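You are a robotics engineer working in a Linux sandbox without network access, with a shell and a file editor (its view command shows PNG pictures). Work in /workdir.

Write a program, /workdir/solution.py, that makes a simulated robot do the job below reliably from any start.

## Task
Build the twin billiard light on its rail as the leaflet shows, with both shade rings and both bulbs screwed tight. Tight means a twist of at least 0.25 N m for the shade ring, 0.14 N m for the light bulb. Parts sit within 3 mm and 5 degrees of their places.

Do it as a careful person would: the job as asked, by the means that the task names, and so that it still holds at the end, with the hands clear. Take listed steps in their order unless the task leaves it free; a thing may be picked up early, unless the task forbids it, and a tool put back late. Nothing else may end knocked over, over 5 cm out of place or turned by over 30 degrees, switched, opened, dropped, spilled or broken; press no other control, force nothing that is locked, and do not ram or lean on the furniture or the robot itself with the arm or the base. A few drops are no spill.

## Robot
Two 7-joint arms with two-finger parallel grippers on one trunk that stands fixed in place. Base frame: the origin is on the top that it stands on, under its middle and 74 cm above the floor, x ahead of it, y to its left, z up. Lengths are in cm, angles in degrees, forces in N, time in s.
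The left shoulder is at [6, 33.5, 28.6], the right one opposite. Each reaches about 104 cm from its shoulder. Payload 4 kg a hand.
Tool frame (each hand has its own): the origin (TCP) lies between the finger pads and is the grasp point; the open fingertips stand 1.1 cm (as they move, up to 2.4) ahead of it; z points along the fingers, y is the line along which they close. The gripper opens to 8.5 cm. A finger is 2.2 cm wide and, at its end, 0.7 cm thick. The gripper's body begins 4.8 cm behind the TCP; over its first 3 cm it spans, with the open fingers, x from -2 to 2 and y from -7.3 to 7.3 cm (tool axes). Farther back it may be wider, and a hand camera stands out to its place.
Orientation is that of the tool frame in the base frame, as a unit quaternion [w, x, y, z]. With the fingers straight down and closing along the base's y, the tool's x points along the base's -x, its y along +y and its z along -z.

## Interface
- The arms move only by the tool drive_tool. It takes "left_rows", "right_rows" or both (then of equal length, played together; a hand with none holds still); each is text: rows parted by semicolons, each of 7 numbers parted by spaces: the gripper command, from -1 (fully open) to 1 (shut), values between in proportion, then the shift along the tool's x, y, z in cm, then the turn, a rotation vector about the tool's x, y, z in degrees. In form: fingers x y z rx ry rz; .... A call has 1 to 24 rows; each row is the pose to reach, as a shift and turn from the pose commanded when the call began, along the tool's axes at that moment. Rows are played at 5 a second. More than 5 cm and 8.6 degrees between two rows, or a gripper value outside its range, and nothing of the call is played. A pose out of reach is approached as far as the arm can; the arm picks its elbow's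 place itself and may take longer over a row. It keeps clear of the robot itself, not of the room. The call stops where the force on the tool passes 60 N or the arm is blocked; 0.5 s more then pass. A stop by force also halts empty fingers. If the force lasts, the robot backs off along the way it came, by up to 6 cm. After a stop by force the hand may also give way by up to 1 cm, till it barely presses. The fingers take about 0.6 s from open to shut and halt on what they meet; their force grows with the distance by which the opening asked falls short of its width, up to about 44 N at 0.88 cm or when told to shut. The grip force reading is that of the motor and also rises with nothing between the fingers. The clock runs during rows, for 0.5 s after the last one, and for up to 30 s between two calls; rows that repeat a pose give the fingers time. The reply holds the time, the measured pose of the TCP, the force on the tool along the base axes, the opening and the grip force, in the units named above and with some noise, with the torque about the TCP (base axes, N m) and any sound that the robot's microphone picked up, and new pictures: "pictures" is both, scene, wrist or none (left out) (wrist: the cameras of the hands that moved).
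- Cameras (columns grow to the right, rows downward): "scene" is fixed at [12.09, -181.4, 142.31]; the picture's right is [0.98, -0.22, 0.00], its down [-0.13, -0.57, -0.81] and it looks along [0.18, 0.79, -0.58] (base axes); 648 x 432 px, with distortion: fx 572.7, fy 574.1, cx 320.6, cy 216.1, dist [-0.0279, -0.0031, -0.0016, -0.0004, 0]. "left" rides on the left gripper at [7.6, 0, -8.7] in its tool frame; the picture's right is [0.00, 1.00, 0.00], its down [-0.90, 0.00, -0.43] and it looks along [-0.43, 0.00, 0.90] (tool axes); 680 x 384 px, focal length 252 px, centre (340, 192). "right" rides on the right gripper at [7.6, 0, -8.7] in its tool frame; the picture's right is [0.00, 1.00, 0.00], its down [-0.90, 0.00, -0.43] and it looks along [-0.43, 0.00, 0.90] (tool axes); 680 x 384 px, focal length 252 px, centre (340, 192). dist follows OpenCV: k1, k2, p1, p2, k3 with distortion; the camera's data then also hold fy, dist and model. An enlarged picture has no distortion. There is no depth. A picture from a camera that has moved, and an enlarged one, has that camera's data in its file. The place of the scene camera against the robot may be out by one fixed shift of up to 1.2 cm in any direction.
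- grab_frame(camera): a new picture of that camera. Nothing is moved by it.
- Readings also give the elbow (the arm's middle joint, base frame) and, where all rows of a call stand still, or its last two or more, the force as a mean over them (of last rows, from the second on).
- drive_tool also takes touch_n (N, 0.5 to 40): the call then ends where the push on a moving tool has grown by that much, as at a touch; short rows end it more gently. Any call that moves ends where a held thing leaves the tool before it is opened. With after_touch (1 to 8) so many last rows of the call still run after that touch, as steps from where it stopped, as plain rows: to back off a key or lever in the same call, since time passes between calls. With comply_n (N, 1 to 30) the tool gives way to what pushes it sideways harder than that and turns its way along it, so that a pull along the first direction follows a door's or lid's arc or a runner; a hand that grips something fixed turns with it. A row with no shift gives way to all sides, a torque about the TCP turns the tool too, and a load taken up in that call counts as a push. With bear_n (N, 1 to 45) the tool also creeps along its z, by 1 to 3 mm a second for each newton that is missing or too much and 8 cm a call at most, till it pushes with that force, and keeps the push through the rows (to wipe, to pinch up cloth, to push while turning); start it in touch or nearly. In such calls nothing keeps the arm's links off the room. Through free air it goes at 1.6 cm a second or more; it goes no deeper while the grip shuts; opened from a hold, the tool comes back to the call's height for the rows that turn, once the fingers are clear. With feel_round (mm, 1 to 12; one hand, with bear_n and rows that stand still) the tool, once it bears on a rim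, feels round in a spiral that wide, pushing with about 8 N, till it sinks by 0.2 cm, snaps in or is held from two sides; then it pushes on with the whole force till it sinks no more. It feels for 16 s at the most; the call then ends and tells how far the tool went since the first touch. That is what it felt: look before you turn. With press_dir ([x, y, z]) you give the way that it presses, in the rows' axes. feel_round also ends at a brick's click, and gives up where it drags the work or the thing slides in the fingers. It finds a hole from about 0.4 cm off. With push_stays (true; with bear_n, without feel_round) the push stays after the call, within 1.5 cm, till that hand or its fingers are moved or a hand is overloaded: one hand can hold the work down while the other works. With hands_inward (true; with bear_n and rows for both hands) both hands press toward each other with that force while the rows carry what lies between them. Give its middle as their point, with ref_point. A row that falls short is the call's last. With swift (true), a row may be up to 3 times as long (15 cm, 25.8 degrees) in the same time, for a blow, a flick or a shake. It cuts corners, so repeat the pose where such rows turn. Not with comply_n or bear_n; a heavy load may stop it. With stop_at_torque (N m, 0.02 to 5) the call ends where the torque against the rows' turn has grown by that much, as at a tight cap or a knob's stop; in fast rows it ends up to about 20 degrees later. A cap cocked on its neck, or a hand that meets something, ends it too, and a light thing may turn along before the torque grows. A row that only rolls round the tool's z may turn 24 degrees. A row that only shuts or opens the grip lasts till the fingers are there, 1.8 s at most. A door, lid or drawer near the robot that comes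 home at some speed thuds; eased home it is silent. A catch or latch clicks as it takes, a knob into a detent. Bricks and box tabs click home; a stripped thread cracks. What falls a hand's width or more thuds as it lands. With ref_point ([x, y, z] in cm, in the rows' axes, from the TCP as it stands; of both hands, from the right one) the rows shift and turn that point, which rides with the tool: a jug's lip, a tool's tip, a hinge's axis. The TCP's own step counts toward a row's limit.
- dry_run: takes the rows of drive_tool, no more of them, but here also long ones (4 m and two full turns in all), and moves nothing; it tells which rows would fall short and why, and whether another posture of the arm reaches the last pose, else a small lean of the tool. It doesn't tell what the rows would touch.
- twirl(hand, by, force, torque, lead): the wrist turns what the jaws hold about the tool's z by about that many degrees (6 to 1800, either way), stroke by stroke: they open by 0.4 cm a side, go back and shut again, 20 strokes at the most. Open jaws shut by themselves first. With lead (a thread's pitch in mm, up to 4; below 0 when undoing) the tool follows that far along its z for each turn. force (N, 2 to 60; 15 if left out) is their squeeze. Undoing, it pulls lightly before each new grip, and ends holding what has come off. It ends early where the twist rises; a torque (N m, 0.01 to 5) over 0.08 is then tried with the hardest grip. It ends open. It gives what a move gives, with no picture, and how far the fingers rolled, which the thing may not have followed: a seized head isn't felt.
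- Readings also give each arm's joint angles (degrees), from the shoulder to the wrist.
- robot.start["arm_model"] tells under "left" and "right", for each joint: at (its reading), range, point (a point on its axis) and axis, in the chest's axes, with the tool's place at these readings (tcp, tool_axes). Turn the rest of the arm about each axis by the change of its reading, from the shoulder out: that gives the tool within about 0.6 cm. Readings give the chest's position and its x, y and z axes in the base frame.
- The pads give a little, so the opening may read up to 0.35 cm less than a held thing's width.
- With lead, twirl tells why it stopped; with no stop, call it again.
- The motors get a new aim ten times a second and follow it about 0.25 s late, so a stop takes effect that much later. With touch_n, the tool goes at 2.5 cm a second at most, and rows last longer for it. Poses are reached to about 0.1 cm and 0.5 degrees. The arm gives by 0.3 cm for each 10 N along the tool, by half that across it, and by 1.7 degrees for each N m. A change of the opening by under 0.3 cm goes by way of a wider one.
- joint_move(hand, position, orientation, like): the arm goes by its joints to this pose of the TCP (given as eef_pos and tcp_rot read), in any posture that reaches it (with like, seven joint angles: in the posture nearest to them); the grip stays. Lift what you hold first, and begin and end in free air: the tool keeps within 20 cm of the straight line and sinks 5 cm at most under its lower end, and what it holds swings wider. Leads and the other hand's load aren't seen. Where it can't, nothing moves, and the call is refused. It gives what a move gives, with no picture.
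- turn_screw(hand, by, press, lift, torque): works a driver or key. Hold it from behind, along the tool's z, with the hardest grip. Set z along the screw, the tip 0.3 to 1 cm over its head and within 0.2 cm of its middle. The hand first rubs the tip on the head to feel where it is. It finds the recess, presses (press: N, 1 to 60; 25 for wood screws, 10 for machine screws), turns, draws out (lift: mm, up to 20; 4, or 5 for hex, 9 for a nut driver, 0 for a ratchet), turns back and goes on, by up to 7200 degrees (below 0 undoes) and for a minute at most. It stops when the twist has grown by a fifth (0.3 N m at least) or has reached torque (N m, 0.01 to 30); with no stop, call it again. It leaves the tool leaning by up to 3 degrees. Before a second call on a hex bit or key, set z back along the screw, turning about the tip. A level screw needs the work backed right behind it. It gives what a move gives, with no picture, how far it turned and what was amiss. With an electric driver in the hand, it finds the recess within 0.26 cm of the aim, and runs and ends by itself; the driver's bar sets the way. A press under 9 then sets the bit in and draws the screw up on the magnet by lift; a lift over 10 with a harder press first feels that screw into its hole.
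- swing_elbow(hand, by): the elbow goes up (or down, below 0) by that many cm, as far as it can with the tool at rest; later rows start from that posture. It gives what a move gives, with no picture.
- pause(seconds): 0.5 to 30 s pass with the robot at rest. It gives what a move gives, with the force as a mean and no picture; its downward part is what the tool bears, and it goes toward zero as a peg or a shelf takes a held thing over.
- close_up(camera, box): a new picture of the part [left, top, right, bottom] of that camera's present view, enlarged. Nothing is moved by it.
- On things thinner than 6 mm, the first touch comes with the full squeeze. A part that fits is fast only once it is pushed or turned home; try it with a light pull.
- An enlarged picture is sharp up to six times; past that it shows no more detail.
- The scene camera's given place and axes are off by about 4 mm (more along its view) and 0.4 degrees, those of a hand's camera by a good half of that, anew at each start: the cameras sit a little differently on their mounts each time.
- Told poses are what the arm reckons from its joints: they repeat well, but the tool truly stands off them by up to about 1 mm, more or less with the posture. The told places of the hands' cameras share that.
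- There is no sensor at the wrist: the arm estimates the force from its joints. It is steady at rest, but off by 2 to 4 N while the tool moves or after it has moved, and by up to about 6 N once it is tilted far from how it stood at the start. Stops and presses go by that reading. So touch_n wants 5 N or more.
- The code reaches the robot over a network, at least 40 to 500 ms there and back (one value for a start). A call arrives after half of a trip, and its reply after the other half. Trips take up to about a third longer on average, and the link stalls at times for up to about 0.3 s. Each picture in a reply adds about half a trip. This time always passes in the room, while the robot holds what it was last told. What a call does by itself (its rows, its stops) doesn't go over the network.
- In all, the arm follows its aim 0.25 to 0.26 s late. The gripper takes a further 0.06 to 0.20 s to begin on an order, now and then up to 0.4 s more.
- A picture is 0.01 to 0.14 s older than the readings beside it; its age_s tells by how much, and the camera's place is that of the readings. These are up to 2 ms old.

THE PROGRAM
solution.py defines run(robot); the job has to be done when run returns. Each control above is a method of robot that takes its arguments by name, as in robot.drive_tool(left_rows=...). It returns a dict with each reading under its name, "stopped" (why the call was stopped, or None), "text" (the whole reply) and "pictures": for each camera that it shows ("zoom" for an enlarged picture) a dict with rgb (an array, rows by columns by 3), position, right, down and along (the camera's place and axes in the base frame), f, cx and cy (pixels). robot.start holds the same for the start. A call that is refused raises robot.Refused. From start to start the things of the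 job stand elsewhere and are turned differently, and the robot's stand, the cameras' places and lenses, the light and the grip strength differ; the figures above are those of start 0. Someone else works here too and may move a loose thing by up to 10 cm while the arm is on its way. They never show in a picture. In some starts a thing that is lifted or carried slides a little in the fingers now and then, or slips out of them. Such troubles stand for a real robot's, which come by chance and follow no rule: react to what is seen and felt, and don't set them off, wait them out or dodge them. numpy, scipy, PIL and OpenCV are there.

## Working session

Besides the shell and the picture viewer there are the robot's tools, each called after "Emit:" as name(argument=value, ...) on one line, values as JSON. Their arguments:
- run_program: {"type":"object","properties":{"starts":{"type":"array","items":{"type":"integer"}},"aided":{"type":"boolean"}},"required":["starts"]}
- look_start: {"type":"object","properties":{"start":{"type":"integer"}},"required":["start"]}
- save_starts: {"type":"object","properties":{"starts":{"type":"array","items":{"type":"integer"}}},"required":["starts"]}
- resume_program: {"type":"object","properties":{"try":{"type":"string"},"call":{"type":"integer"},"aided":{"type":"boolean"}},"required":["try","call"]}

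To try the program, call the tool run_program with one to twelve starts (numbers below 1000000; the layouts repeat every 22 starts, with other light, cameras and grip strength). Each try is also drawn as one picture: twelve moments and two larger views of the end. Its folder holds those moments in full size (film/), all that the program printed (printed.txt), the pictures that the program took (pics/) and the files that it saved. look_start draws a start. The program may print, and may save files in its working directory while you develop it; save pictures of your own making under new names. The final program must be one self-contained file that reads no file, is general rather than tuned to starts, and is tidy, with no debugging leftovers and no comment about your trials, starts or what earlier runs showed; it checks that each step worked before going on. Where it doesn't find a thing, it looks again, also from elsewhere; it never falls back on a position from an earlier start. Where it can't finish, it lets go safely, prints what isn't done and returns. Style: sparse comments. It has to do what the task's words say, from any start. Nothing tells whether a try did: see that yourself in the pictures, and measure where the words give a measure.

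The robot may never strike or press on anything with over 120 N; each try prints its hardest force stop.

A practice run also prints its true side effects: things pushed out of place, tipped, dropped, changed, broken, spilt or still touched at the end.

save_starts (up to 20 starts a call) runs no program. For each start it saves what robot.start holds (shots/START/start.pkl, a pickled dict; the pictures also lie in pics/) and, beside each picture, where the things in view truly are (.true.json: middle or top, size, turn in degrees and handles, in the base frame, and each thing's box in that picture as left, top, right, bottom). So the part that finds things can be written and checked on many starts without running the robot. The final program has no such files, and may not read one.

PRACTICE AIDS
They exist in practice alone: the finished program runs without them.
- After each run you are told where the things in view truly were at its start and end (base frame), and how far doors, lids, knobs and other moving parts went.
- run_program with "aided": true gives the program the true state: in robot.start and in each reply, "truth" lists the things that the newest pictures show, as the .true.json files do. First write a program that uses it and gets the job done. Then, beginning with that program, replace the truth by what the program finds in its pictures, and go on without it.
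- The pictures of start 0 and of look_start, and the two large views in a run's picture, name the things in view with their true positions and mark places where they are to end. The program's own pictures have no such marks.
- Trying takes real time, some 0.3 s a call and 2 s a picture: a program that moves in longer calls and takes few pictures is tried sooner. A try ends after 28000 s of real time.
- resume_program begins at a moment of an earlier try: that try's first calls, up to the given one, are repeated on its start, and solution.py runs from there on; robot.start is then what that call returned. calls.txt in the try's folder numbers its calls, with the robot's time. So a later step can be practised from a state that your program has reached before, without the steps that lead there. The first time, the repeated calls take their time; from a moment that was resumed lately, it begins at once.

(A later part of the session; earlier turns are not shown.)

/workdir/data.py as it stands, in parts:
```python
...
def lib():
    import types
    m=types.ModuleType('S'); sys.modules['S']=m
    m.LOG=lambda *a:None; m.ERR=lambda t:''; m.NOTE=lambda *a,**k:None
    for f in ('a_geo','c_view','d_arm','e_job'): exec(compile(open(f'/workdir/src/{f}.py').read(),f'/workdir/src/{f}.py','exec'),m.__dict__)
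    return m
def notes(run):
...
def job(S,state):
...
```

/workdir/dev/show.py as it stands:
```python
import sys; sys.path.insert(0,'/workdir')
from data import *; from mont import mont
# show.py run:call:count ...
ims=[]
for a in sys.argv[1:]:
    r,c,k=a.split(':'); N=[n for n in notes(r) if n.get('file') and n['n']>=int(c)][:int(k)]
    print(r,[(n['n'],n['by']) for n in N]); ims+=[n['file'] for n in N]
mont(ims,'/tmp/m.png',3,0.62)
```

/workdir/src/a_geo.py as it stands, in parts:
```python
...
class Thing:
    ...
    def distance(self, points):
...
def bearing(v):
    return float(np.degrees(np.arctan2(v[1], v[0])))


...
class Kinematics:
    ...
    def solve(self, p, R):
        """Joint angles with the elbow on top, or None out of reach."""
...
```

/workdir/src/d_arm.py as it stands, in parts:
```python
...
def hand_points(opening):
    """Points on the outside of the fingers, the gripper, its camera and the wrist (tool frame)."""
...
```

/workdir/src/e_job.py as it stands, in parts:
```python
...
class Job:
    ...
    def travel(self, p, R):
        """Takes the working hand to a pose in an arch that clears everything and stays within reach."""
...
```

```bash
cd /workdir; W=130 ./ev 028_start1 '^(survey|calib|confirm|put|held|socket|inspect|FIT [0-9]* [^ws])' | sed -n '/FIT.*washer 1/,$p' | head -50; grep -n "'shade'" runs/028_start1/log.txt | tail -12 | sed 's/q \[[^]]*\]//; s/  */ /g' | cut -c1-260
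```

```text
FIT 406 washer 1
choose washer left 5.5 [80.38 14.49 5.91] yaw -15 z [0.33 -0.09 -0.94] 5.8 False [14. 63. 0. 51. -1. 46. 2.]
FORCED SLIP washer 2
TROUBLE the left arm stopped: the held thing left the tool
search washer [75.99 14.54 0. ] [([75.7, 15.8, 1.9], 2, 0.83), ([75.7, 15.8, 1.9], 7, 0.83), ([75.7, 15.8, 2.1], 15, 0.8)] TRUE [7
closer [75.73 15.86 1.82] [-0.01 0. 1. ] 0.94 ERR [0.03 0.06 -0.08] tilt 0/0
FIT 440 washer 1
choose washer left 8.4 [75.84 15.83 3.95] yaw -15 z [0.25 -0.07 -0.97] 5.8 False [14. 60. 0. 59. -1. 45. 2.]
FORCED SLIP washer 7
TROUBLE the left arm stopped: the held thing left the tool
search washer [60.97 14.88 0. ] [([67.5, 15.5, 1.9], 0, 0.83), ([67.5, 15.6, 2.1], 1, 0.83), ([67.6, 15.8, 2.3], 2, 0.82)] TRUE [6
closer [67.49 15.52 1.83] [-0.02 0.01 1. ] 0.9 ERR [-0.01 0.02 -0.07] tilt 1/0
FIT 468 washer 1
choose washer left 43.7 [67.45 15.53 3.89] yaw -15 z [-0.17 0.04 -0.98] 5.8 False [16. 69. 0. 38. -0. 83. -1.]
shade check 0.29
TROUBLE a shade has come off
search shade [55.54 13.03 0. ] [([47.3, 0.1, 20.1], 25, 0.38), ([37.6, 6.6, 18.7], 11, 0.34), ([48.8, -1.5, 19.6], 21, 0.27)] TRUE
closer [47.43 -0.52 20.17] [-0.42 -0.1 0.9 ] 0.07 TRUE [37.8 -4.5 12. ] tilt 0
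search shade [52.36 15.56 0. ] [([49.4, 4.5, 18.6], 39, 0.39), ([35.4, 6.3, 19.1], 15, 0.35), ([38.7, 21.7, 21.2], 42, 0.33)] TRUE
closer [48.24 4.35 17.34] [-0.86 -0.37 0.35] 0.04 TRUE [37.8 -4.5 12. ] tilt 0
search shade [65.09 2.83 0. ] [] TRUE [47.6 20.9 8.1] tilt 67
search shade [69.34 32.53 0. ] [([72.0, 12.9, 7.5], 40, 0.28)] TRUE [47.6 20.9 8.1] tilt 67
search shade [35.39 -1.4 0. ] [([37.9, -4.5, 12.0], 0, 0.67), ([49.5, -14.3, 6.9], 48, 0.66), ([53.7, -9.1, 16.4], 37, 0.31)] TRUE
search shade [82.06 19.8 0. ] [] TRUE [47.6 20.9 8.1] tilt 67
search shade [48.11 -14.13 0. ] [([37.9, -4.5, 12.0], 0, 0.67), ([40.5, 4.6, 19.3], 33, 0.5), ([40.2, -6.1, 7.1], 31, 0.3)] TRUE [
closer [39.66 6.02 18.32] [-0.7 0.38 0.6 ] 0.16 TRUE [37.8 -4.5 12. ] tilt 0
search shade [18.41 -18.36 0. ] [([37.3, -23.5, 7.2], 31, 0.6), ([1.7, -12.6, 20.3], 12, 0.45), ([-1.1, -21.6, 19.5], 10, 0.36)] T
closer [36.02 -24.26 7.19] [0.47 -0.47 0.74] 0.13 TRUE [37.8 -4.5 12. ] tilt 0
closer [1.11 -12.75 20.37] [-0.38 -0.15 0.91] 0.07 TRUE [37.8 -4.5 12. ] tilt 0
search shade [31.13 -31.1 0. ] [([27.2, -11.3, 18.2], 13, 0.53)] TRUE [47.6 20.9 8.1] tilt 67
closer [28.97 -12.43 18.26] [0.28 -0.21 0.94] 0.09 TRUE [37.8 -4.5 12. ] tilt 0
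search shade [52.36 15.56 0. ] [([45.2, 0.7, 20.6], 35, 0.31), ([35.4, 5.4, 19.4], 15, 0.37), ([49.6, 2.9, 19.3], 47, 0.37)] TRUE 
search shade [65.09 2.83 0. ] [] TRUE [47.6 20.9 8.1] tilt 67
search shade [69.34 32.53 0. ] [([71.9, 13.0, 7.7], 40, 0.25)] TRUE [47.6 20.9 8.1] tilt 67
search shade [35.39 -1.4 0. ] [([37.9, -4.5, 12.0], 0, 0.67), ([49.5, -14.6, 6.6], 48, 0.67), ([47.6, -13.7, 19.4], 32, 0.37)] TRU
search shade [82.06 19.8 0. ] [] TRUE [47.6 20.9 8.1] tilt 67
search shade [48.11 -14.13 0. ] [([37.9, -4.5, 11.9], 0, 0.67), ([39.9, 3.8, 19.9], 33, 0.31), ([40.6, -5.6, 7.1], 32, 0.23)] TRUE
search shade [18.41 -18.36 0. ] [([-1.5, -20.2, 18.5], 12, 0.48), ([-0.2, -13.8, 19.7], 12, 0.38), ([35.3, -8.9, 7.7], 39, 0.26)] 
closer [-2.37 -21.3 17.99] [-0.35 -0.39 0.85] 0.09 TRUE [37.8 -4.5 12. ] tilt 0
closer [-1.38 -14.6 19.09] [-0.57 -0.42 0.71] 0.14 TRUE [37.8 -4.5 12. ] tilt 0
search shade [31.13 -31.1 0. ] [([27.0, -11.5, 18.2], 13, 0.53)] TRUE [47.6 20.9 8.1] tilt 67
closer [28.45 -12.3 18.33] [0.26 -0.22 0.94] 0.1 TRUE [37.8 -4.5 12. ] tilt 0
282: 273 t473 drive r [ 42.01 -12.5 13.61] F [-2 0 2] g 0.28 37.1 ('shade', (37.9, -4.7, 12.0), 1) IN [ 0.28 -5.95 6.69]
284: 274 t475 drive r [ 41.98 -12.5 13.55] F [-3 2 2] g 3.0 0.1 ('shade', (37.9, -4.6, 12.0), 0)
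344: 336 t625 drive r [ 37.77 -16.79 4.16] F [-1 -4 4] g 6.89 0.1 STOP stopped in row 3 (right hand): the force on the tool changed by as much as was asked; the commanded pose now lies on the row's line, as far along as the tool got ('gasket', (37.8, -4.5, 8.8
346: 338 t626 drive r [ 37.71 -16.45 6.8 ] F [-2 0 1] g 6.89 0.1 ('gasket', (37.8, -4.5, 8.8), 0) ('shade', (37.9, -4.5, 12.0), 0)
366: 356 t663 drive r [36.75 -0.5 15.6 ] F [-3 1 1] g 6.27 0.1 ('collar', (37.8, -4.6, 6.6), 0) ('shade', (37.8, -4.5, 12.0), 0) ('washer', (36.7, -2.5, 10.3), 19) IN [4.3 0.58 3.64]
484: 473 t924 drive l [67.52 15.57 4.02] F [ 0 -1 0] g 6.97 0.0 ('collar', (55.4, 13.1, 6.6), 0) ('shade', (56.3, 13.4, 12.7), 17)
486: 475 t926 drive l [67.45 15.52 3.75] F [0 1 0] g 6.97 0.1 ('shade', (56.5, 13.4, 12.8), 19)
487: 476 t928 drive l [67.53 15.57 3.86] F [ 0 -1 0] g 6.97 0.0 ('shade', (56.4, 13.4, 12.8), 18)
489: 478 t932 drive l [67.49 15.54 3.52] F [0 0 1] g 6.97 0.6 STOP stopped in row 10 (left hand): the force on the tool changed by as much as was asked; the commanded pose now lies on the row's line, as far along as the tool got ('shade', (56.6, 13.5, 12.8), 2
490: 479 t933 drive l [67.49 15.52 3.74] F [-1 0 0] g 6.97 0.0 ('shade', (56.5, 13.5, 12.8), 20)
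492: 481 t936 drive l [67.47 15.56 6.7 ] F [0 0 0] g 5.68 41.9 ('shade', (55.4, 13.0, 12.0), 0) ('washer', (67.4, 15.5, 4.7), 0) IN [0.31 0.09 1.98]
495: 484 t943 drive l [50.98 14.28 15.28] F [ 0 0 -1] g 5.68 42.1 ('shade', (47.6, 20.9, 8.1), 67) ('washer', (50.9, 14.3, 13.3), 0) ('eaflet', (36.9, 33.3, 13.3), 0) IN [0.26 0. 1.96]
```

```bash
cd /workdir; grep -n "t rail" runs/028_start*/log.txt | sed 's/q \[[^]]*\]//; s/  */ /g' | awk -F: '{c[$1]++; if(c[$1]>1) print}' | cut -c1-280 | head -30
```

```text
runs/028_start0/log.txt:156: 154 t282 drive r [39.42 -6.26 13.06] F [0 0 0] g 0.0 35.1 STOP stopped in row 4 (right hand): the held thing left the tool; the commanded pose is now the measured one ('gasket', (37.9, -4.6, 8.8), 0) ('t rail', (46.6, 4.2, 6.2), 0) IN [ 0.11 -2.25 4.2
runs/028_start4/log.txt:626: 600 t1354 twirl r [37.89 -4.58 12.23] F [0 1 0] g 6.6 0.0 940.0 ('ring', (37.8, -4.6, 10.5), 0) ('t rail', (46.7, 4.3, 6.2), 0)
runs/028_start7/log.txt:601: 580 t1232 twirl r [37.83 -4.6 12.31] F [0 0 0] g 6.75 0.1 940.0 ('ring', (37.8, -4.6, 10.5), 0) ('t rail', (46.7, 4.3, 6.2), 0)
```

```bash
cd /workdir; grep -n "socket moved" runs/028_start*/log.txt | head; W=130 ./ev 028_start2 '^(survey|calib|confirm|put|held|inspect|search)' | sed -n '/FIT 582/,$p' | head -24; W=140 ./ev 028_start11 '^(survey|calib|confirm|put|socket|search)' | sed -n '1,60p'
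```

```text
runs/028_start2/log.txt:756:socket moved [-3.31  0.03 -0.  ] 0.75
runs/028_start2/log.txt:926:socket moved [-1.86 -1.25 -0.  ] 0.64
runs/028_start8/log.txt:921:socket moved [ 0.08  0.49 -0.  ] 0.68
FIT 582 washer 1
choose washer left 11.9 [72.94 13.97 3.82] yaw 90 z [-0. -0.09 -1. ] 5.8 False [14. 68. 0. 40. -5. 71. -102.]
TROUBLE the fingers missed the washer
closer [74.27 13.75 1.9 ] [-0.02 0.02 1. ] 0.95 ERR [-0.03 0.05 -0. ] tilt 1/0
FIT 617 washer 1
choose washer left 9.7 [74.31 13.71 3.89] yaw -45 z [0.12 -0.12 -0.98] 5.8 False [13. 64. 0. 51. -6. 57. 35.]
FORCED SLIP washer 6
TROUBLE the left arm stopped: the held thing left the tool
closer [68.38 14.46 1.78] [0.01 0. 1. ] 0.93 ERR [-0.12 0.06 -0.12] tilt 0/0
FIT 648 washer 1
choose washer left 40.4 [68.55 15.07 3.92] yaw 75 z [-0.18 -0.68 -0.71] 5.8 False [-3. 74. 0. 44. -43. 82. -58.]
TROUBLE the washer isn't where it was
closer [68.41 14.44 1.81] [0.01 0.01 1. ] 0.92 ERR [-0.09 0.04 -0.09] tilt 1/0
FIT 675 washer 1
choose washer left 41.4 [68.57 15.06 3.92] yaw -105 z [-0.18 -0.68 -0.71] 5.8 False [-3. 74. 0. 44. -43. 82. 122.]
choose washer left 39.0 [68.54 14.95 4. ] yaw 75 z [-0.17 -0.62 -0.77] 5.8 False [-1. 71. 0. 46. -39. 79. -60.]
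TROUBLE the washer isn't where it was
closer [68.4 14.46 1.82] [0. -0. 1.] 0.93 ERR [-0.1 0.06 -0.08] tilt 0/0
FIT 708 washer 1
choose washer left 46.9 [68.57 15.08 3.92] yaw -105 z [-0.18 -0.68 -0.71] 5.8 False [-3. 74. 0. 44. -43. 82. 122.]
choose washer left 48.4 [68.55 14.92 3.99] yaw 75 z [-0.17 -0.62 -0.77] 5.8 False [-1. 71. 0. 46. -39. 79. -60.]
TROUBLE the washer isn't where it was
closer [68.39 14.46 1.81] [-0. 0. 1.] 0.93 ERR [-0.11 0.06 -0.09] tilt 0/0
FIT 742 washer 1
FIT 48 collar 1
choose collar left 1.5 [68.11 1.74 5.56] yaw 0 z [0.17 0. -0.98] 5.8 False [29. 60. 0. 56. 6. 56. -32.]
TROUBLE the collar isn't where it was
closer [61.04 4.33 3.64] [0. -0. 1.] 0.86 ERR [-0.06 0.03 0.04] tilt 0/0
FIT 73 collar 1
choose collar left 0.2 [61.04 4.33 5.4 ] yaw -30 z [0. 0. -1.] 5.8 False [27. 56. 0. 64. 0. 60. 3.]
held collar [-0.07 -0.02 -0.03] 0.85 0.8 slid [-0.07 -0.02 -0.03] 0.85 0.8 0.001 ERR [-0.04 -0.05 -0.04] tilt 1/1
FORCED SLIP collar 1
TROUBLE the left arm stopped: the held thing left the tool
closer [60.29 5.35 3.63] [0. -0. 1.] 0.86 ERR [-0.01 -0.05 0.03] tilt 0/0
FIT 108 collar 1
choose collar left 0.1 [60.29 5.35 5.4 ] yaw -30 z [0. 0. -1.] 5.8 False [27. 55. 0. 67. 0. 58. 3.]
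held collar [0.05 0.04 0.03] 0.84 0.6 slid [0.05 0.04 0.03] 0.84 0.7 -0.002 ERR [-0.08 0.02 0.02] tilt 1/0
FORCED SLIP collar 4
TROUBLE the left arm stopped: the held thing left the tool
closer [60.93 4.86 4.65] [0.71 -0.71 -0.01] 0.61 ERR [-0.07 -0.04 0.05] tilt 90/90
FIT 141 collar 1
choose collar right 12.7 [59.62 6.02 5.08] yaw 126 z [0.51 -0.19 -0.84] 5.8 False [50. 57. 0. 74. 45. 47. 50.]
held collar [0.04 -0.06 0.03] 0.83 90.3 slid [0.04 -0.07 0.03] 0.83 90.3 -0.0 ERR [-0.1 -0.04 0. ] tilt 90/90
TROUBLE the collar sits too far askew in the fingers
closer [60.68 4.74 4.64] [-0.7 0.71 0.01] 0.61 ERR [-0.02 -0.06 0.04] tilt 90/90
FIT 178 collar 1
choose collar right 12.5 [59.37 5.9 5.07] yaw 126 z [0.51 -0.19 -0.84] 5.8 False [50. 56. 0. 75. 45. 46. 49.]
held collar [0.07 -0.04 -0.03] 0.83 89.7 slid [0.07 -0.04 -0.03] 0.83 89.7 0.002 ERR [-0.01 -0.02 0.01] tilt 90/90
TROUBLE the socket doesn't show
closer [60.55 4.6 4.63] [-0.71 0.71 0.01] 0.6 ERR [-0.05 -0. 0.03] tilt 90/90
FIT 227 collar 1
choose collar right 12.2 [59.23 5.75 5.06] yaw 127 z [0.51 -0.19 -0.84] 5.8 False [50. 56. 0. 76. 45. 46. 49.]
held collar [0.02 0.03 -0.05] 0.83 89.7 slid [0.03 0.05 -0.04] 0.83 89.8 -0.001 ERR [-0.03 0.02 -0.02] tilt 90/90
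TROUBLE the socket doesn't show
closer [61.13 5.13 4.62] [-0.72 0.7 0.01] 0.61 ERR [-0.07 -0.07 0.02] tilt 90/90
FIT 275 collar 1
choose collar right 13.2 [59.8 6.27 5.04] yaw 127 z [0.51 -0.18 -0.84] 5.8 False [50. 57. 0. 74. 45. 46. 51.]
held collar [-0. -0.06 -0.02] 0.77 89.6 slid [0.02 -0.06 -0.02] 0.77 89.6 -0.001 ERR [-0.09 -0.01 0.04] tilt 90/90
TROUBLE the socket doesn't show
closer [61.26 5.43 4.63] [-0.72 0.7 0.01] 0.61 ERR [-0.04 0.03 0.03] tilt 90/90
FIT 323 collar 1
choose collar right 13.7 [59.93 6.57 5.05] yaw 127 z [0.51 -0.19 -0.84] 5.8 False [50. 57. 0. 73. 45. 47. 51.]
held collar [-0.04 -0. 0.01] 0.63 90.5 slid [-0.02 0. -0.01] 0.64 90.2 0.011 ERR [-0.11 -0.03 0.02] tilt 90/90
TROUBLE the socket doesn't show
closer [62.05 6.2 4.65] [0.73 -0.69 -0.01] 0.6 ERR [-0.05 0. 0.05] tilt 90/90
FIT 372 collar 1
choose collar right 14.0 [60.7 7.32 5.08] yaw 128 z [0.51 -0.18 -0.84] 5.8 False [50. 58. 0. 71. 44. 47. 53.]
held collar [0.04 0.18 -0.09] 0.39 87.8 slid [-0.06 0.09 -0.51] 0.41 81.7 0.019 ERR [-0.05 0.15 -0.03] tilt 88/91
TROUBLE the collar doesn't show in the fingers
closer [62.93 7.07 4.61] [-0.73 0.69 0. ] 0.6 ERR [0.03 -0.03 0.01] tilt 90/90
FIT 411 collar 1
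choose collar right 13.8 [61.58 8.19 5.03] yaw 128 z [0.52 -0.18 -0.84] 5.8 False [50. 59. 0. 68. 43. 48. 55.]
held collar [-0.4 0.29 0.16] 0.31 91.0 slid [-0.11 0.11 0.07] 0.32 98.6 0.009 ERR [-0.42 0.25 0.07] tilt 91/90
TROUBLE the collar doesn't show in the fingers
closer [63.56 7.79 4.62] [0.74 -0.68 -0.01] 0.59 ERR [-0.04 -0.01 0.02] tilt 91/90
FIT 451 collar 1
choose collar right 13.7 [62.2 8.89 5.06] yaw 129 z [0.51 -0.17 -0.84] 5.8 False [49. 60. 0. 66. 41. 49. 57.]
held collar [-0.14 0.14 0.06] 0.31 89.6 slid [0.05 0.04 0.01] 0.31 98.0 0.007 ERR [-0.1 0.08 0.02] tilt 90/89
TROUBLE the collar doesn't show in the fingers
```

```bash
cd /workdir; sed -n '715,757p' runs/028_start2/log.txt | sed 's/drive //; s/  */ /g; s/\[ /[/g; s/stopped in //; s/the commanded pose[^(]*//' | cut -c1-240
```

```text
TROUBLE the washer isn't where it was
 723 t1342 l [70.65 22.81 10.05] q [-6 71 7 34 -42 93 -61] F [0 0 -3] g 6.91 0.1 
 724 t1348 l [64.17 20.81 23.61] q [6 41 -9 61 2 76 46] F [-1 2 -2] g 0.78 0.0 
 725 t1350 l [67.23 19.88 24.5 ] q [2 45 -15 52 1 79 65] F [0 0 0] g 0.78 0.0 
 727 t1352 l [65.8 25.94 21.59] q [-21 44 -26 71 -13 63 85] F [0 0 -1] g 0.78 0.0 
 729 t1356 l [57.04 11.81 21.39] q [64 30 43 101 0 33 -42] F [-1 0 0] g 0.78 0.0 
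 730 t1357 swing l [57.04 11.8 21.41] q [53 27 26 101 16 34 -56] F [-2 0 1] g 0.78 0.0 
 732 t1361 l [64.5 10.83 24.55] q [34 44 22 54 -7 79 -61] F [0 1 2] g 0.78 0.0 
search washer [68.45 14.53 0. ] [([68.4, 14.4, 1.9], 3, 0.86), ([68.4, 14.4, 1.9], 8, 0.85), ([68.4, 14.5, 2.1], 18, 0.83)] ERR [-0.05 0.13 -0.02] tilt 0/0
 734 t1374 l [69.32 18.68 21.64] q [3 52 -16 44 2 83 77] F [0 0 0] g 0.78 0.0 
 735 t1375 l [69.96 19.58 21.27] q [2 57 -18 35 5 90 94] F [-1 0 0] g 0.78 0.1 
 737 t1381 l [60.28 20.77 21.44] q [13 46 12 56 -16 90 -33] F [-2 2 -1] g 0.78 0.0 
 738 t1383 l [69.83 19.16 21.3 ] q [7 58 15 34 -32 96 -72] F [0 0 0] g 0.78 0.0 
 740 t1389 l [58.16 16.34 21.28] q [24 49 -3 52 15 95 38] F [-2 1 -2] g 0.78 0.0 
 741 t1391 l [66.96 9.7 21.46] q [28 58 -8 34 26 94 75] F [-2 1 0] g 0.78 0.0 
closer [68.39 14.46 1.81] [-0. 0. 1.] 0.93 ERR [-0.11 0.06 -0.09] tilt 0/0
FIT 742 washer 1
choose washer left 53.5 [68.55 15.08 3.92] yaw -105 z [-0.18 -0.68 -0.71] 5.8 False [-3. 74. 0. 44. -43. 82. 122.]
 743 t1403 l [70.65 22.88 13.11] q [-15 76 -35 27 -9 95 107] F [-2 1 -2] g 6.97 0.0 
 744 t1405 swing l [70.65 22.85 13.13] q [-12 73 -12 28 -30 96 112] F [0 1 -1] g 6.97 0.1 
confirm washer [0.01 -0.03 0.03] 0.95 1.0 ERR [-0.1 0.04 -0.02] tilt 0/0
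 746 t1408 l [70.63 22.8 6.91] q [-12 78 -12 30 -29 92 116] F [-1 0 0] g 6.97 0.0 
confirm washer [0.01 0.01 -0.02] 0.94 1.0 ERR [-0.09 0.05 -0.05] tilt 0/0
 748 t1412 l [69.31 17.51 4.93] q [-9 75 -14 40 -29 82 117] F [1 1 0] g 6.97 0.1 STOP row 8 (left hand): the force on the tool changed by as much as was asked; 
confirm washer [-0. 0.03 0.02] 0.95 1.0 ERR [-0.09 0.08 -0.02] tilt 0/0
 750 t1414 l [70.56 22.79 6.9 ] q [-12 78 -14 29 -28 92 116] F [0 0 -2] g 6.97 0.1 
choose washer left 49.9 [68.54 14.95 3.99] yaw 75 z [-0.17 -0.62 -0.77] 5.8 False [-1. 71. 0. 46. -39. 79. -60.]
 751 t1423 l [45.57 25.82 26.21] q [23 24 24 87 -13 83 -13] F [-1 2 0] g 6.97 0.1 
 752 t1427 l [70.63 22.68 12.96] q [-2 70 20 33 -54 99 -61] F [-1 0 -2] g 6.97 0.0 
confirm washer [0.09 0.36 -0.01] 0.58 1.0 ERR [0. 0.44 -0.03] tilt 0/0
 754 t1430 l [70.65 23.02 6.98] q [-2 74 22 35 -56 95 -56] F [0 0 0] g 6.97 0.0 
confirm washer [0.17 0.13 0.02] 0.42 1.0 ERR [0.17 0.57 -0.01] tilt 0/0
 756 t1432 l [70.77 22.99 7. ] q [-2 75 22 32 -56 96 -58] F [-1 0 -2] g 6.97 0.0 
TROUBLE the washer isn't where it was
 757 t1433 l [70.77 23.01 9.98] q [-3 73 22 31 -55 98 -60] F [-1 0 -1] g 6.97 0.0 
 758 t1440 l [48.51 25.25 29.52] q [22 22 15 83 -4 81 23] F [0 1 -1] g 0.78 0.0 ('collar', (35.9, -5.9, 6.6), 0) ('shade', (36.0, -6.0, 12.0), 0) ('washer', (36.0, -6.0, 9.4), 0)
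 759 t1443 l [67.16 20.09 24.54] q [7 44 0 53 -9 79 71] F [0 2 1] g 0.78 0.0 
 761 t1445 l [65.79 26.25 21.4 ] q [-13 42 -9 71 -26 66 93] F [-1 0 -1] g 0.78 0.1 
 763 t1449 l [57.03 12.12 21.52] q [72 34 57 102 -17 34 -26] F [0 2 2] g 0.78 0.2 
 764 t1452 swing l [57.03 12.17 21.47] q [52 26 26 101 18 34 -57] F [0 2 1] g 0.78 0.0 
 766 t1455 l [66.99 9.62 24.44] q [32 56 27 30 -12 97 -91] F [-2 0 0] g 0.78 0.1 
socket moved [-3.31 0.03 -0. ] 0.75
search washer [68.5 14.84 0. ] [([68.4, 14.4, 1.8], 2, 0.86), ([68.4, 14.5, 2.0], 11, 0.85), ([68.3, 14.5, 2.1], 13, 0.83)] ERR [0. 0.44 -0.03] tilt 0/0
```

```bash
cd /workdir; python dev/show.py 028_start11:135:3 028_start11:384:3 028_start2:649:3
```

```text
028_start11 [(135, 'look_round'), (138, 'look_round'), (141, 'look_round')]
028_start11 [(387, 'sight_held'), (396, 'look_round'), (399, 'look_round')]
028_start2 [(651, 'confirm'), (652, 'glance'), (654, 'confirm')]
```

View /tmp/m.png

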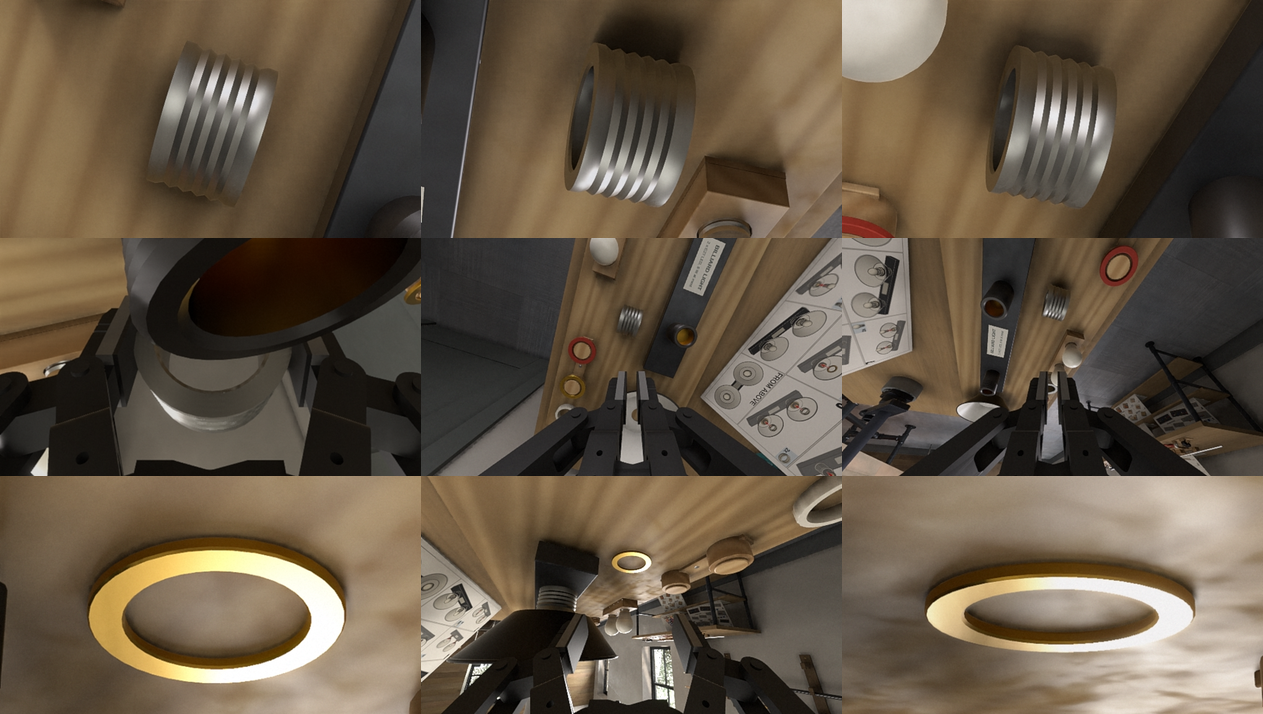

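```bash
cd /workdir; ls runs/028_start2; tail -8 runs/028_start2/printed.txt | cut -c1-400; sed -n '756,760p' runs/028_start2/calls.txt | cut -c1-1500
```

```text
calls.txt
film
film.png
log.txt
notes.pkl
pics
printed.txt
solution.py
states.pkl
Looking again: the washer isn't where it was
Looking again: the washer isn't where it was
Looking again: the washer isn't where it was
Looking again: the left arm stopped: the held thing left the tool
Looking again: the left arm stopped: the held thing left the tool
Looking again: the right arm stopped: the held thing left the tool
Looking again: the right arm stopped: the held thing left the tool
The light is built; both rings and both bulbs are tight.
756 1431.5 s drive_tool
757 1433.2 s drive_tool
758 1440.3 s drive_tool
759 1442.6 s drive_tool
760 1442.7 s grab_frame
```

```bash
cd /workdir; cat > /tmp/t1.py <<'E'
import sys; sys.path.insert(0,'/workdir')
from data import *
S=lib()
N=notes('028_start2'); n=[n for n in N if n['n']==755][0]; m=[n for n in N if n['n']==760][0]
j=job(S,n['state']); a=j.arm; a.p=np.array([70.77,23.01,9.98]); a.R=n['R']; a.q=np.array([-3,73,22,31,-55,98,-60.]); a.gap=6.97; a.opening=0.8
def mv(*poses,**k):
    for p,R in poses:
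        B=S.hand_points(6.9); d=j.bench.distance(p+B@R.T)
        q=a.kin.solve(p,R)
        print(p,round(S.bearing(R[:,0])),R[:,2],d.min().round(1),B[d.argmin()],None if q is None else q.round())
a.move=mv; a.raise_elbow=lambda:None; a.touch=lambda *x,**k: print('touch',x[0])
j.travel(m['p'],m['R'])
E
python /tmp/t1.py
```

```text
[70.77 23.01  9.98] 75 [-0.16 -0.62 -0.77] 4.7 [-1.1  -4.2   1.71] [ -8.  72.   0.  33. -37.  92. -63.]
[68.86 22.72 12.37] 69 [-0.21 -0.58 -0.79] 2.8 [-1.1  -4.2   1.71] [ -6.  69.   0.  34. -34.  95. -61.]
[66.83 22.5  14.77] 63 [-0.26 -0.53 -0.81] 1.7 [-1.1  -4.2   1.71] [ -5.  66.   0.  36. -31.  98. -58.]
[64.75 22.38 17.16] 58 [-0.3  -0.48 -0.83] 1.3 [-1.1  -4.2   1.71] [ -4.  62.   0.  38. -28. 100. -54.]
[62.7  22.35 17.72] 52 [-0.33 -0.42 -0.85] 1.8 [-1.1  -4.2   1.71] [ -2.  59.   0.  43. -25. 100. -49.]
[60.75 22.42 18.28] 46 [-0.35 -0.37 -0.86] 1.2 [1.1  3.45 1.71] [ -1.  56.   0.  47. -21.  99. -44.]
[58.95 22.57 18.58] 40 [-0.36 -0.31 -0.88] 1.5 [1.1  3.45 1.71] [  1.  53.   0.  51. -18.  97. -40.]
[57.38 22.79 18.88] 34 [-0.37 -0.25 -0.89] 2.4 [1.1  3.45 1.71] [  2.  51.   0.  55. -16.  96. -35.]
[56.08 23.06 19.17] 28 [-0.36 -0.2  -0.91] 3.0 [-1.1  -3.45  1.71] [  3.  48.   0.  59. -13.  94. -30.]
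[55.07 23.34 19.47] 23 [-0.35 -0.15 -0.92] 3.2 [-1.1  -3.45  1.71] [  5.  46.   0.  62. -10.  92. -26.]
[54.38 23.6  19.77] 17 [-0.34 -0.1  -0.94] 3.6 [1.1  3.45 1.71] [  6.  44.   0.  64.  -8.  91. -21.]
[54.01 23.82 20.07] 11 [-0.32 -0.06 -0.95] 3.7 [1.1  3.45 1.71] [  7.  43.   0.  66.  -6.  89. -17.]
[53.96 23.98 20.37] 5 [-0.29 -0.03 -0.96] 3.8 [1.1  3.45 1.71] [  8.  41.   0.  68.  -4.  87. -12.]
[54.21 24.06 20.66] -1 [-0.26  0.   -0.97] 4.0 [1.1  3.45 1.71] [ 9. 40.  0. 69. -2. 86. -8.]
[54.72 24.04 20.96] -7 [-0.22  0.02 -0.97] 4.2 [1.1  3.45 1.71] [10. 39.  0. 69. -1. 84. -3.]
[55.45 23.93 21.26] -12 [-0.19  0.04 -0.98] 4.3 [ 1.1  -3.45  1.71] [10. 39.  0. 69.  0. 83.  2.]
[56.36 23.73 21.56] -18 [-0.15  0.05 -0.99] 4.6 [ 1.1  -3.45  1.71] [11. 38.  0. 69.  1. 82.  7.]
[57.4  23.44 21.86] -24 [-0.12  0.05 -0.99] 4.9 [ 1.1  -4.2   1.71] [11. 38.  0. 69.  2. 80. 12.]
[58.53 23.09 22.16] -30 [-0.08  0.05 -1.  ] 5.3 [ 1.1  -4.2   1.71] [12. 38.  0. 68.  2. 79. 18.]
[59.7  22.7  22.45] -36 [-0.05  0.03 -1.  ] 5.6 [ 1.1  -4.2   1.71] [12. 38.  0. 67.  1. 78. 24.]
[60.88 22.28 22.75] -42 [-0.02  0.02 -1.  ] 5.9 [ 1.1  -4.2   1.71] [11. 38.  0. 66.  1. 77. 30.]
[62.03 21.85 23.05] -48 [ 0.01 -0.01 -1.  ] 6.3 [-1.1  -4.2   1.71] [11. 39.  0. 65. -0. 76. 37.]
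[63.15 21.44 23.35] -53 [ 0.03 -0.03 -1.  ] 6.5 [-1.1  -4.2   1.71] [10. 39.  0. 63. -2. 76. 43.]
[64.21 21.05 23.65] -59 [ 0.04 -0.06 -1.  ] 6.8 [-1.1  -4.2   1.71] [10. 40.  0. 62. -3. 76. 50.]
[65.22 20.69 23.94] -65 [ 0.05 -0.1  -0.99] 7.1 [-1.1   4.2   1.71] [ 9. 41.  0. 59. -5. 76. 57.]
[66.2  20.37 24.24] -71 [ 0.05 -0.13 -0.99] 7.3 [-1.1   4.2   1.71] [ 8. 42.  0. 57. -7. 77. 64.]
[67.16 20.09 24.54] -77 [ 0.04 -0.17 -0.98] 7.6 [-1.1   4.2   1.71] [  7.  44.   0.  54. -10.  79.  71.]
[67.16 20.09 24.54] -77 [ 0.04 -0.17 -0.98] 7.6 [-1.1   4.2   1.71] [  7.  44.   0.  54. -10.  79.  71.]
```

```bash
cd /workdir
for f in runs/02[5678]*/log.txt; do awk -v f=$f '/^search/{k=$2} /^closer/{s=$0; sub(/.*\] [ ]*\[[^]]*\] /,"",s); n=split($0,a,"]"); split(a[3],b," "); print k, b[2], b[1]}' $f; done | sort | awk '{k=$1" "$2; v[k]=v[k]" "$3} END{for(k in v) print k":"v[k]}' | sort | cut -c1-330
```

```text
bulb ERR: 0.66 0.66 0.66 0.67 0.67 0.69 0.69 0.7 0.7 0.7 0.7 0.7 0.71 0.71 0.73 0.73 0.73 0.73 0.73 0.74 0.74 0.74 0.74 0.74 0.74 0.75 0.75 0.75 0.75 0.75 0.75 0.75 0.75 0.76 0.76 0.76 0.76 0.76 0.76 0.76 0.76 0.76 0.76 0.76 0.77 0.77 0.77 0.77 0.77 0.77 0.77 0.77 0.77 0.77 0.78 0.78 0.78 0.78 0.78 0.78 0.78 0.78 0.79 0.79 0.79 
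bulb TRUE: 0.06 0.07 0.16 0.18 0.19 0.2 0.21 0.21 0.21 0.21 0.22 0.22 0.22 0.24 0.24 0.24 0.26 0.26 0.26 0.26 0.26 0.27 0.27 0.27 0.28 0.28 0.28 0.28 0.29 0.29 0.29 0.29 0.29 0.3 0.3 0.3 0.31 0.32 0.32 0.32 0.32 0.34 0.34 0.34 0.34 0.35 0.36 0.37 0.38 0.38 0.38 0.38 0.39 0.39 0.4 0.4 0.4 0.41 0.41 0.41 0.42 0.42 0.42 0.43 0.45 0
collar ERR: 0.59 0.6 0.6 0.6 0.61 0.61 0.61 0.61 0.63 0.64 0.64 0.64 0.64 0.64 0.65 0.65 0.65 0.65 0.65 0.65 0.65 0.65 0.65 0.65 0.66 0.66 0.66 0.66 0.66 0.66 0.66 0.66 0.66 0.66 0.67 0.67 0.67 0.67 0.67 0.67 0.67 0.67 0.67 0.68 0.68 0.71 0.71 0.71 0.71 0.71 0.72 0.72 0.72 0.72 0.72 0.72 0.72 0.72 0.73 0.73 0.73 0.73 0.73 0.73 0
gasket ERR: 0.87 0.88 0.91 0.92 0.93 0.94 0.94 0.95 0.95
gasket TRUE: 0.12
ring ERR: 0.84 0.85 0.87 0.87 0.87 0.87 0.88 0.88 0.88 0.88 0.88 0.88 0.89 0.89 0.89 0.91 0.91 0.91 0.91 0.92
ring TRUE: 0.46
shade ERR: 0.79
shade TRUE: 0.04 0.07 0.07 0.09 0.09 0.1 0.13 0.14 0.16
washer ERR: 0.31 0.31 0.31 0.32 0.33 0.33 0.6 0.64 0.71 0.76 0.78 0.79 0.8 0.82 0.82 0.83 0.83 0.84 0.84 0.84 0.85 0.85 0.86 0.86 0.86 0.86 0.87 0.87 0.88 0.88 0.88 0.88 0.88 0.89 0.9 0.9 0.9 0.9 0.91 0.91 0.91 0.91 0.91 0.91 0.91 0.91 0.91 0.91 0.92 0.92 0.92 0.92 0.92 0.92 0.92 0.92 0.92 0.93 0.93 0.93 0.93 0.93 0.93 0.93 0.93
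washer TRUE: 0.28 0.33
```

```bash
cd /workdir; for s in 4 5 6 7 1; do echo == $s; W=130 ./ev 028_start$s '^(survey|calib|confirm|put|shade check|held|socket|inspect|search)' | awk '/^FIT/{k=$3} k=="ring"||(k=="washer"&&'$s'==4)||(k=="washer"&&'$s'==1)' | cut -c1-110 | grep -v '^FIT\|FORCED\|left the tool$' | head -24; done; python dev/show.py 028_start4:722:3 028_start5:503:3
```

```text
== 4
choose washer right 2.1 [36.05 -30.12 5.65] yaw 15 z [0. 0. -1.] 5.8 False [5. 27. 0. 132. 0. 20. 10.]
closer [35.07 -16.61 1.77] [0. -0.01 1. ] 0.95 ERR [-0.03 -0.01 -0.13] tilt 0/0
choose washer right 9.9 [35.07 -16.8 4.01] yaw -90 z [0. 0.5 -0.87] 5.8 False [1. 37. 0. 136. -80. 30. -13.]
closer [32.04 -16.67 1.78] [0. 0. 1.] 0.95 ERR [-0.06 0.03 -0.12] tilt 0/180
choose washer right 9.2 [31.96 -16.81 3.82] yaw 60 z [0.04 0.08 -1. ] 5.8 False [29. 30. 0. 137. -15. 10. 46.]
TROUBLE the fingers missed the washer
closer [30.82 -16.64 1.76] [0. -0. 1.] 0.95 ERR [-0.08 -0.04 -0.14] tilt 0/180
choose washer right 11.7 [30.8 -16.59 3.99] yaw -75 z [-0.09 0.33 -0.94] 5.8 False [12. 33. 0. 137. -62. 23. -
choose washer left 5.7 [80.64 14.59 5.91] yaw -15 z [0.33 -0.09 -0.94] 5.8 False [14. 63. 0. 51. -1. 46. 2.]
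closer [55.15 13.92 10.39] [-0.14 0.35 0.93] 0.91 ERR [0.05 -0.08 -0.01] tilt 22/21
choose washer left 4.2 [55.05 14.18 12.06] yaw -69 z [0.01 -0.03 -1. ] 5.8 False [20. 39. 0. 87. -2. 53. 50.]
closer [53.05 13.79 10.3 ] [-0.3 0.11 0.95] 0.93 ERR [0.05 -0.01 -0. ] tilt 19/19
choose washer left 5.5 [52.95 13.83 11.97] yaw -20 z [0.06 -0.02 -1. ] 5.8 False [22. 36. 0. 94. 0. 47. -3.]
choose ring left 6.9 [86.91 21.03 4.29] yaw -15 z [0.48 -0.13 -0.87] 5.4 False [7. 66. 0. 51. -8. 33. 13.]
choose ring right 0.9 [29.84 -36.49 4.1 ] yaw 0 z [-0.09 0. -1. ] 5.4 False [-8. 28. 0. 139. 2. 17. 6.]
TROUBLE the ring isn't where it was
closer [24.95 -34.56 2.39] [-0.01 -0.01 1. ] 0.91 ERR [-0.05 -0.06 -0.01] tilt 1/0
choose ring right 1.7 [25.33 -34.56 4.23] yaw 0 z [-0.26 0. -0.97] 5.4 False [-4. 30. 0. 138. 2. 26. 2.]
== 5
== 6
choose ring left 6.7 [86.73 20.85 4.29] yaw -15 z [0.48 -0.13 -0.87] 5.4 False [7. 66. 0. 52. -7. 33. 13.]
closer [68.2 18.5 2.46] [-0.01 -0.01 1. ] 0.85 ERR [-0. 0. 0.06] tilt 1/0
choose ring left 6.1 [68.39 18.84 4.23] yaw 60 z [-0.13 -0.22 -0.97] 5.4 False [6. 65. 0. 49. -14. 73. -61.]
closer [54.66 15.34 10.86] [-0.12 0.34 0.93] 0.84 ERR [-0.04 0.04 0.06] tilt 21/21
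choose ring left 2.7 [54.6 15.5 12.79] yaw -70 z [0.01 -0.02 -1. ] 5.4 False [19. 38. 0. 88. -1. 54. 52.]
choose ring right 0.9 [30.07 -36.48 4.1 ] yaw 0 z [-0.09 0. -1. ] 5.4 False [-8. 28. 0. 139. 2. 18. 6.]
closer [32.09 -18.17 2.39] [-0. -0. 1.] 0.88 ERR [-0.11 0.03 -0.01] tilt 0/0
choose ring right 2.8 [32.19 -18.54 4.23] yaw -75 z [-0.07 0.25 -0.97] 5.4 False [13. 31. 0. 135. -48. 20. -42
closer [31.69 -16.68 2.41] [-0. -0. 1.] 0.89 ERR [-0.11 0.02 0.01] tilt 0/180
choose ring right 3.9 [31.84 -17.25 4.28] yaw -75 z [-0.11 0.41 -0.91] 5.4 False [6. 34. 0. 135. -62. 28. -22.
== 7
choose ring left 6.3 [86.3 20.82 4.29] yaw -15 z [0.48 -0.13 -0.87] 5.4 False [7. 65. 0. 53. -8. 32. 13.]
closer [86.13 20.87 2.21] [-0.01 -0.01 1. ] 0.87 ERR [0.03 0.07 -0.19] tilt 1/0
choose ring left 5.9 [85.56 20.87 4.29] yaw 0 z [0.5 0. -0.87] 5.4 False [11. 64. 0. 55. 10. 31. -18.]
closer [79.11 19.34 2.28] [-0.01 -0.01 1. ] 0.88 ERR [0.01 0.04 -0.12] tilt 1/0
choose ring left 4.6 [78.73 19.72 4.26] yaw -45 z [0.24 -0.24 -0.94] 5.4 False [5. 63. 0. 54. -17. 49. 50.]
choose ring right 0.8 [30.09 -36.52 4.1 ] yaw 0 z [-0.09 0. -1. ] 5.4 False [-8. 28. 0. 139. 2. 18. 6.]
closer [31.15 -29.1 2.38] [-0. -0.01 1. ] 0.88 ERR [-0.05 -0. -0.02] tilt 1/0
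choose ring right 0.7 [31.26 -29.1 4.1 ] yaw 0 z [-0.09 0. -1. ] 5.4 False [8. 29. 0. 137. -2. 19. -6.]
closer [32.06 -20.9 2.38] [-0. -0.01 1. ] 0.91 ERR [-0.04 0. -0.02] tilt 1/0
choose ring right 1.5 [32.12 -21. 4.1 ] yaw -60 z [-0.04 0.08 -1. ] 5.4 False [19. 29. 0. 135. -17. 17. -63.]
== 1
choose washer right 2.1 [36.39 -30. 5.65] yaw 15 z [0. 0. -1.] 5.8 False [5. 27. 0. 132. -0. 21. 10.]
closer [35.88 -24.06 1.77] [0. 0.01 1. ] 0.91 ERR [0.08 0.04 -0.13] tilt 1/0
choose washer right 5.1 [35.88 -24.06 3.73] yaw -45 z [0. 0. -1.] 5.8 False [16. 31. 0. 131. -0. 18. -61.]
TROUBLE the washer isn't where it was
closer [37.73 -16.39 1.79] [0.01 0.01 1. ] 0.95 ERR [0.03 0.01 -0.11] tilt 1/0
choose washer right 10.1 [37.73 -16.55 3.82] yaw 90 z [0. 0.09 -1. ] 5.8 False [23. 33. 0. 125. -13. 20. 79.]
choose washer right 10.8 [37.78 -16.57 4.01] yaw -75 z [-0.13 0.48 -0.87] 5.8 False [2. 40. 0. 124. -54. 37. -
closer [36.76 -2.42 10.3 ] [-0.16 0.29 0.94] 0.93 ERR [0.06 0.08 -0. ] tilt 19/19
choose washer right 5.5 [36.7 -2.3 11.97] yaw 119 z [0.04 -0.07 -1. ] 5.8 False [48. 31. 0. 103. 6. 47. 68.]
choose washer left 5.5 [80.38 14.49 5.91] yaw -15 z [0.33 -0.09 -0.94] 5.8 False [14. 63. 0. 51. -1. 46. 2.]
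closer [75.73 15.86 1.82] [-0.01 0. 1. ] 0.94 ERR [0.03 0.06 -0.08] tilt 0/0
choose washer left 8.4 [75.84 15.83 3.95] yaw -15 z [0.25 -0.07 -0.97] 5.8 False [14. 60. 0. 59. -1. 45. 2.]
closer [67.49 15.52 1.83] [-0.02 0.01 1. ] 0.9 ERR [-0.01 0.02 -0.07] tilt 1/0
choose washer left 43.7 [67.45 15.53 3.89] yaw -15 z [-0.17 0.04 -0.98] 5.8 False [16. 69. 0. 38. -0. 83. -1.]
TROUBLE a shade has come off
closer [47.43 -0.52 20.17] [-0.42 -0.1 0.9 ] 0.07 TRUE [37.8 -4.5 12. ] tilt 0
closer [48.24 4.35 17.34] [-0.86 -0.37 0.35] 0.04 TRUE [37.8 -4.5 12. ] tilt 0
closer [39.66 6.02 18.32] [-0.7 0.38 0.6 ] 0.16 TRUE [37.8 -4.5 12. ] tilt 0
closer [36.02 -24.26 7.19] [0.47 -0.47 0.74] 0.13 TRUE [37.8 -4.5 12. ] tilt 0
closer [1.11 -12.75 20.37] [-0.38 -0.15 0.91] 0.07 TRUE [37.8 -4.5 12. ] tilt 0
closer [28.97 -12.43 18.26] [0.28 -0.21 0.94] 0.09 TRUE [37.8 -4.5 12. ] tilt 0
closer [-2.37 -21.3 17.99] [-0.35 -0.39 0.85] 0.09 TRUE [37.8 -4.5 12. ] tilt 0
closer [-1.38 -14.6 19.09] [-0.57 -0.42 0.71] 0.14 TRUE [37.8 -4.5 12. ] tilt 0
closer [28.45 -12.3 18.33] [0.26 -0.22 0.94] 0.1 TRUE [37.8 -4.5 12. ] tilt 0
028_start4 [(726, 'sight_held'), (730, 'sight_held'), (737, 'look_round')]
028_start5 [(504, 'look_round'), (506, 'look_round'), (508, 'look_round')]
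```

View /tmp/m.png

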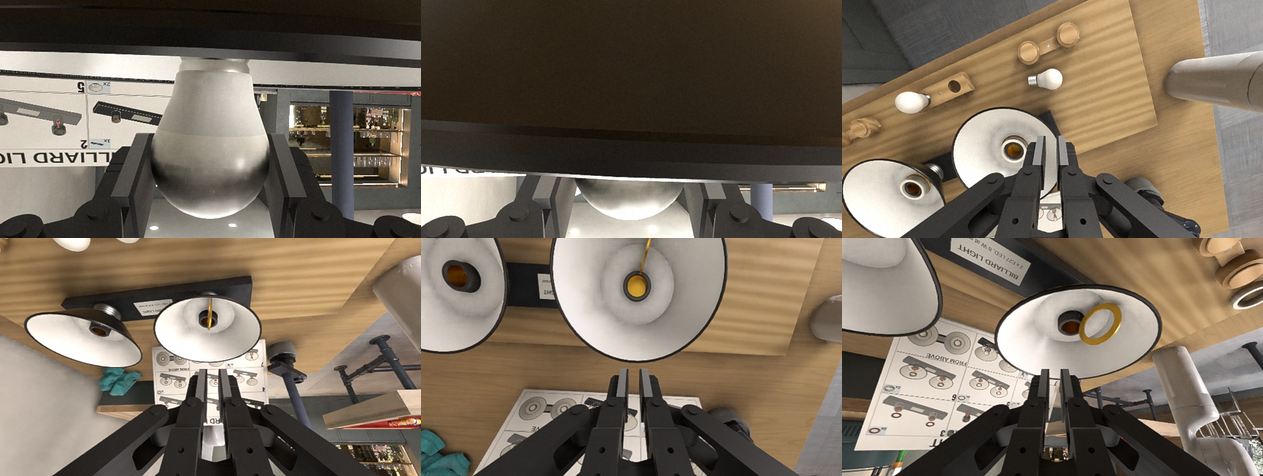

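```bash
cd /workdir; W=200 ./lg 028_start4 "fell short" 6 2; W=200 ./lg 028_start8 "fell short" 6 2;  python dev/show.py 028_start4:806:3 028_start9:580:3 028_start11:190:3
```

```text
 768 t1924 r [38.14 -4.59 18.18] q [3 58 -20 77 -31 93 -42] F [-4 -3 6] g 4.4 16.6 ('bulb', (37.8, -4.4, 15.9), 1) IN [1.91 0.02 1.3 ]
 769 t1925 r [38.14 -4.62 18.19] q [3 58 -20 77 -31 94 -42] F [-3 -2 6] g 4.4 17.4 ('bulb', (37.8, -4.4, 16.0), 1) IN [1.83 -0. 1.27]
held bulb [-0.08 -0.03 -0.12] 0.73 0.1 slid [-0.07 -0.03 -0.12] 0.73 0.1 -0.002 ERR [-0.28 0.09 0.11] tilt 0/1
 771 t1928 r [38.21 -4.65 17.88] q [3 58 -20 77 -30 93 -41] F [-6 -5 24] g 4.4 16.7 ('collar', (38.5, -5.2, 7.1), 11) ('shade', (39.3, -5.9, 12.4), 11) ('washer', (38.9, -5.6, 9.8), 169) IN [1.81 -0.0
 772 t1929 r [38.4 -4.63 17.58] q [3 57 -20 78 -30 92 -41] F [-5 -7 32] g 4.37 16.3 ('collar', (38.6, -5.3, 7.2), 12) ('shade', (39.4, -6.0, 12.5), 12) ('washer', (39.0, -5.7, 9.8), 168) IN [1.55 0.06
 773 t1930 r [38.63 -4.75 17.34] q [3 58 -20 78 -30 92 -41] F [0 -8 34] g 4.31 14.6 ('collar', (38.7, -5.4, 7.2), 13) ('shade', (39.6, -6.2, 12.5), 13) ('washer', (39.2, -5.8, 9.9), 167) IN [1.25 0.15
TROUBLE the right arm stopped: it fell short
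 774 t1936 r [36.14 -17.94 17.62] q [6 17 -24 115 6 51 -13] F [0 -1 0] g 4.31 13.9 ('washer', (37.9, -4.5, 9.3), 180) ('washer', (55.6, 13.1, 9.3), 0) ('bulb', (37.2, -17.6, 16.8), 64) IN [1.14 0.05 0
 775 t1939 r [36.2 -17.89 13.14] q [7 22 -22 119 8 43 -15] F [0 -1 2] g 4.31 14.0 STOP row 11 (right hand): the force on the tool changed by as much as was asked; the commanded pose now lies on the ro
confirm bulb [-0.09 0.08 -0.02] 0.71 1.0 ERR [-0.57 0.16 -0.62] tilt 87/92
 561 t1232 r [34.05 -5.87 13.64] q [71 37 35 97 -13 67 -71] F [2 3 7] g 5.8 2.3 
 562 t1234 r [34.13 -5.81 13.6 ] q [71 38 35 96 -13 68 -71] F [5 5 11] g 5.91 4.3 
 563 t1235 r [34.04 -5.92 13.53] q [71 38 35 97 -13 68 -70] F [6 4 11] g 5.91 4.6 
 564 t1236 r [33.89 -5.98 13.76] q [71 37 35 96 -12 69 -70] F [3 2 19] g 4.39 10.1 ('bulb', (34.5, -7.8, 12.0), 93)
 565 t1238 r [33.55 -6.31 15.94] q [71 36 35 95 -11 72 -71] F [0 1 -1] g 4.39 10.3 ('bulb', (34.1, -8.1, 14.2), 93) IN [1.37 0.44 2.11]
TROUBLE the right arm stopped: it fell short
 566 t1239 r [33.9 -5.87 16.72] q [72 35 36 94 -11 73 -72] F [1 0 -2] g 4.39 10.9 ('bulb', (34.6, -7.7, 15.0), 93) IN [1.49 0.44 2.09]
 567 t1241 r [33.9 -5.87 13.78] q [71 37 34 96 -12 68 -71] F [0 1 0] g 4.39 10.6 ('bulb', (34.6, -7.7, 12.0), 93) IN [1.49 0.42 2.15]
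028_start4 [(810, 'sight_held'), (813, 'sight_socket'), (814, 'sight_socket')]
028_start9 [(582, 'sight_held'), (585, 'sight_socket'), (590, 'sight_held')]
028_start11 [(192, 'sight_held'), (195, 'sight_socket'), (196, 'sight_socket')]
```

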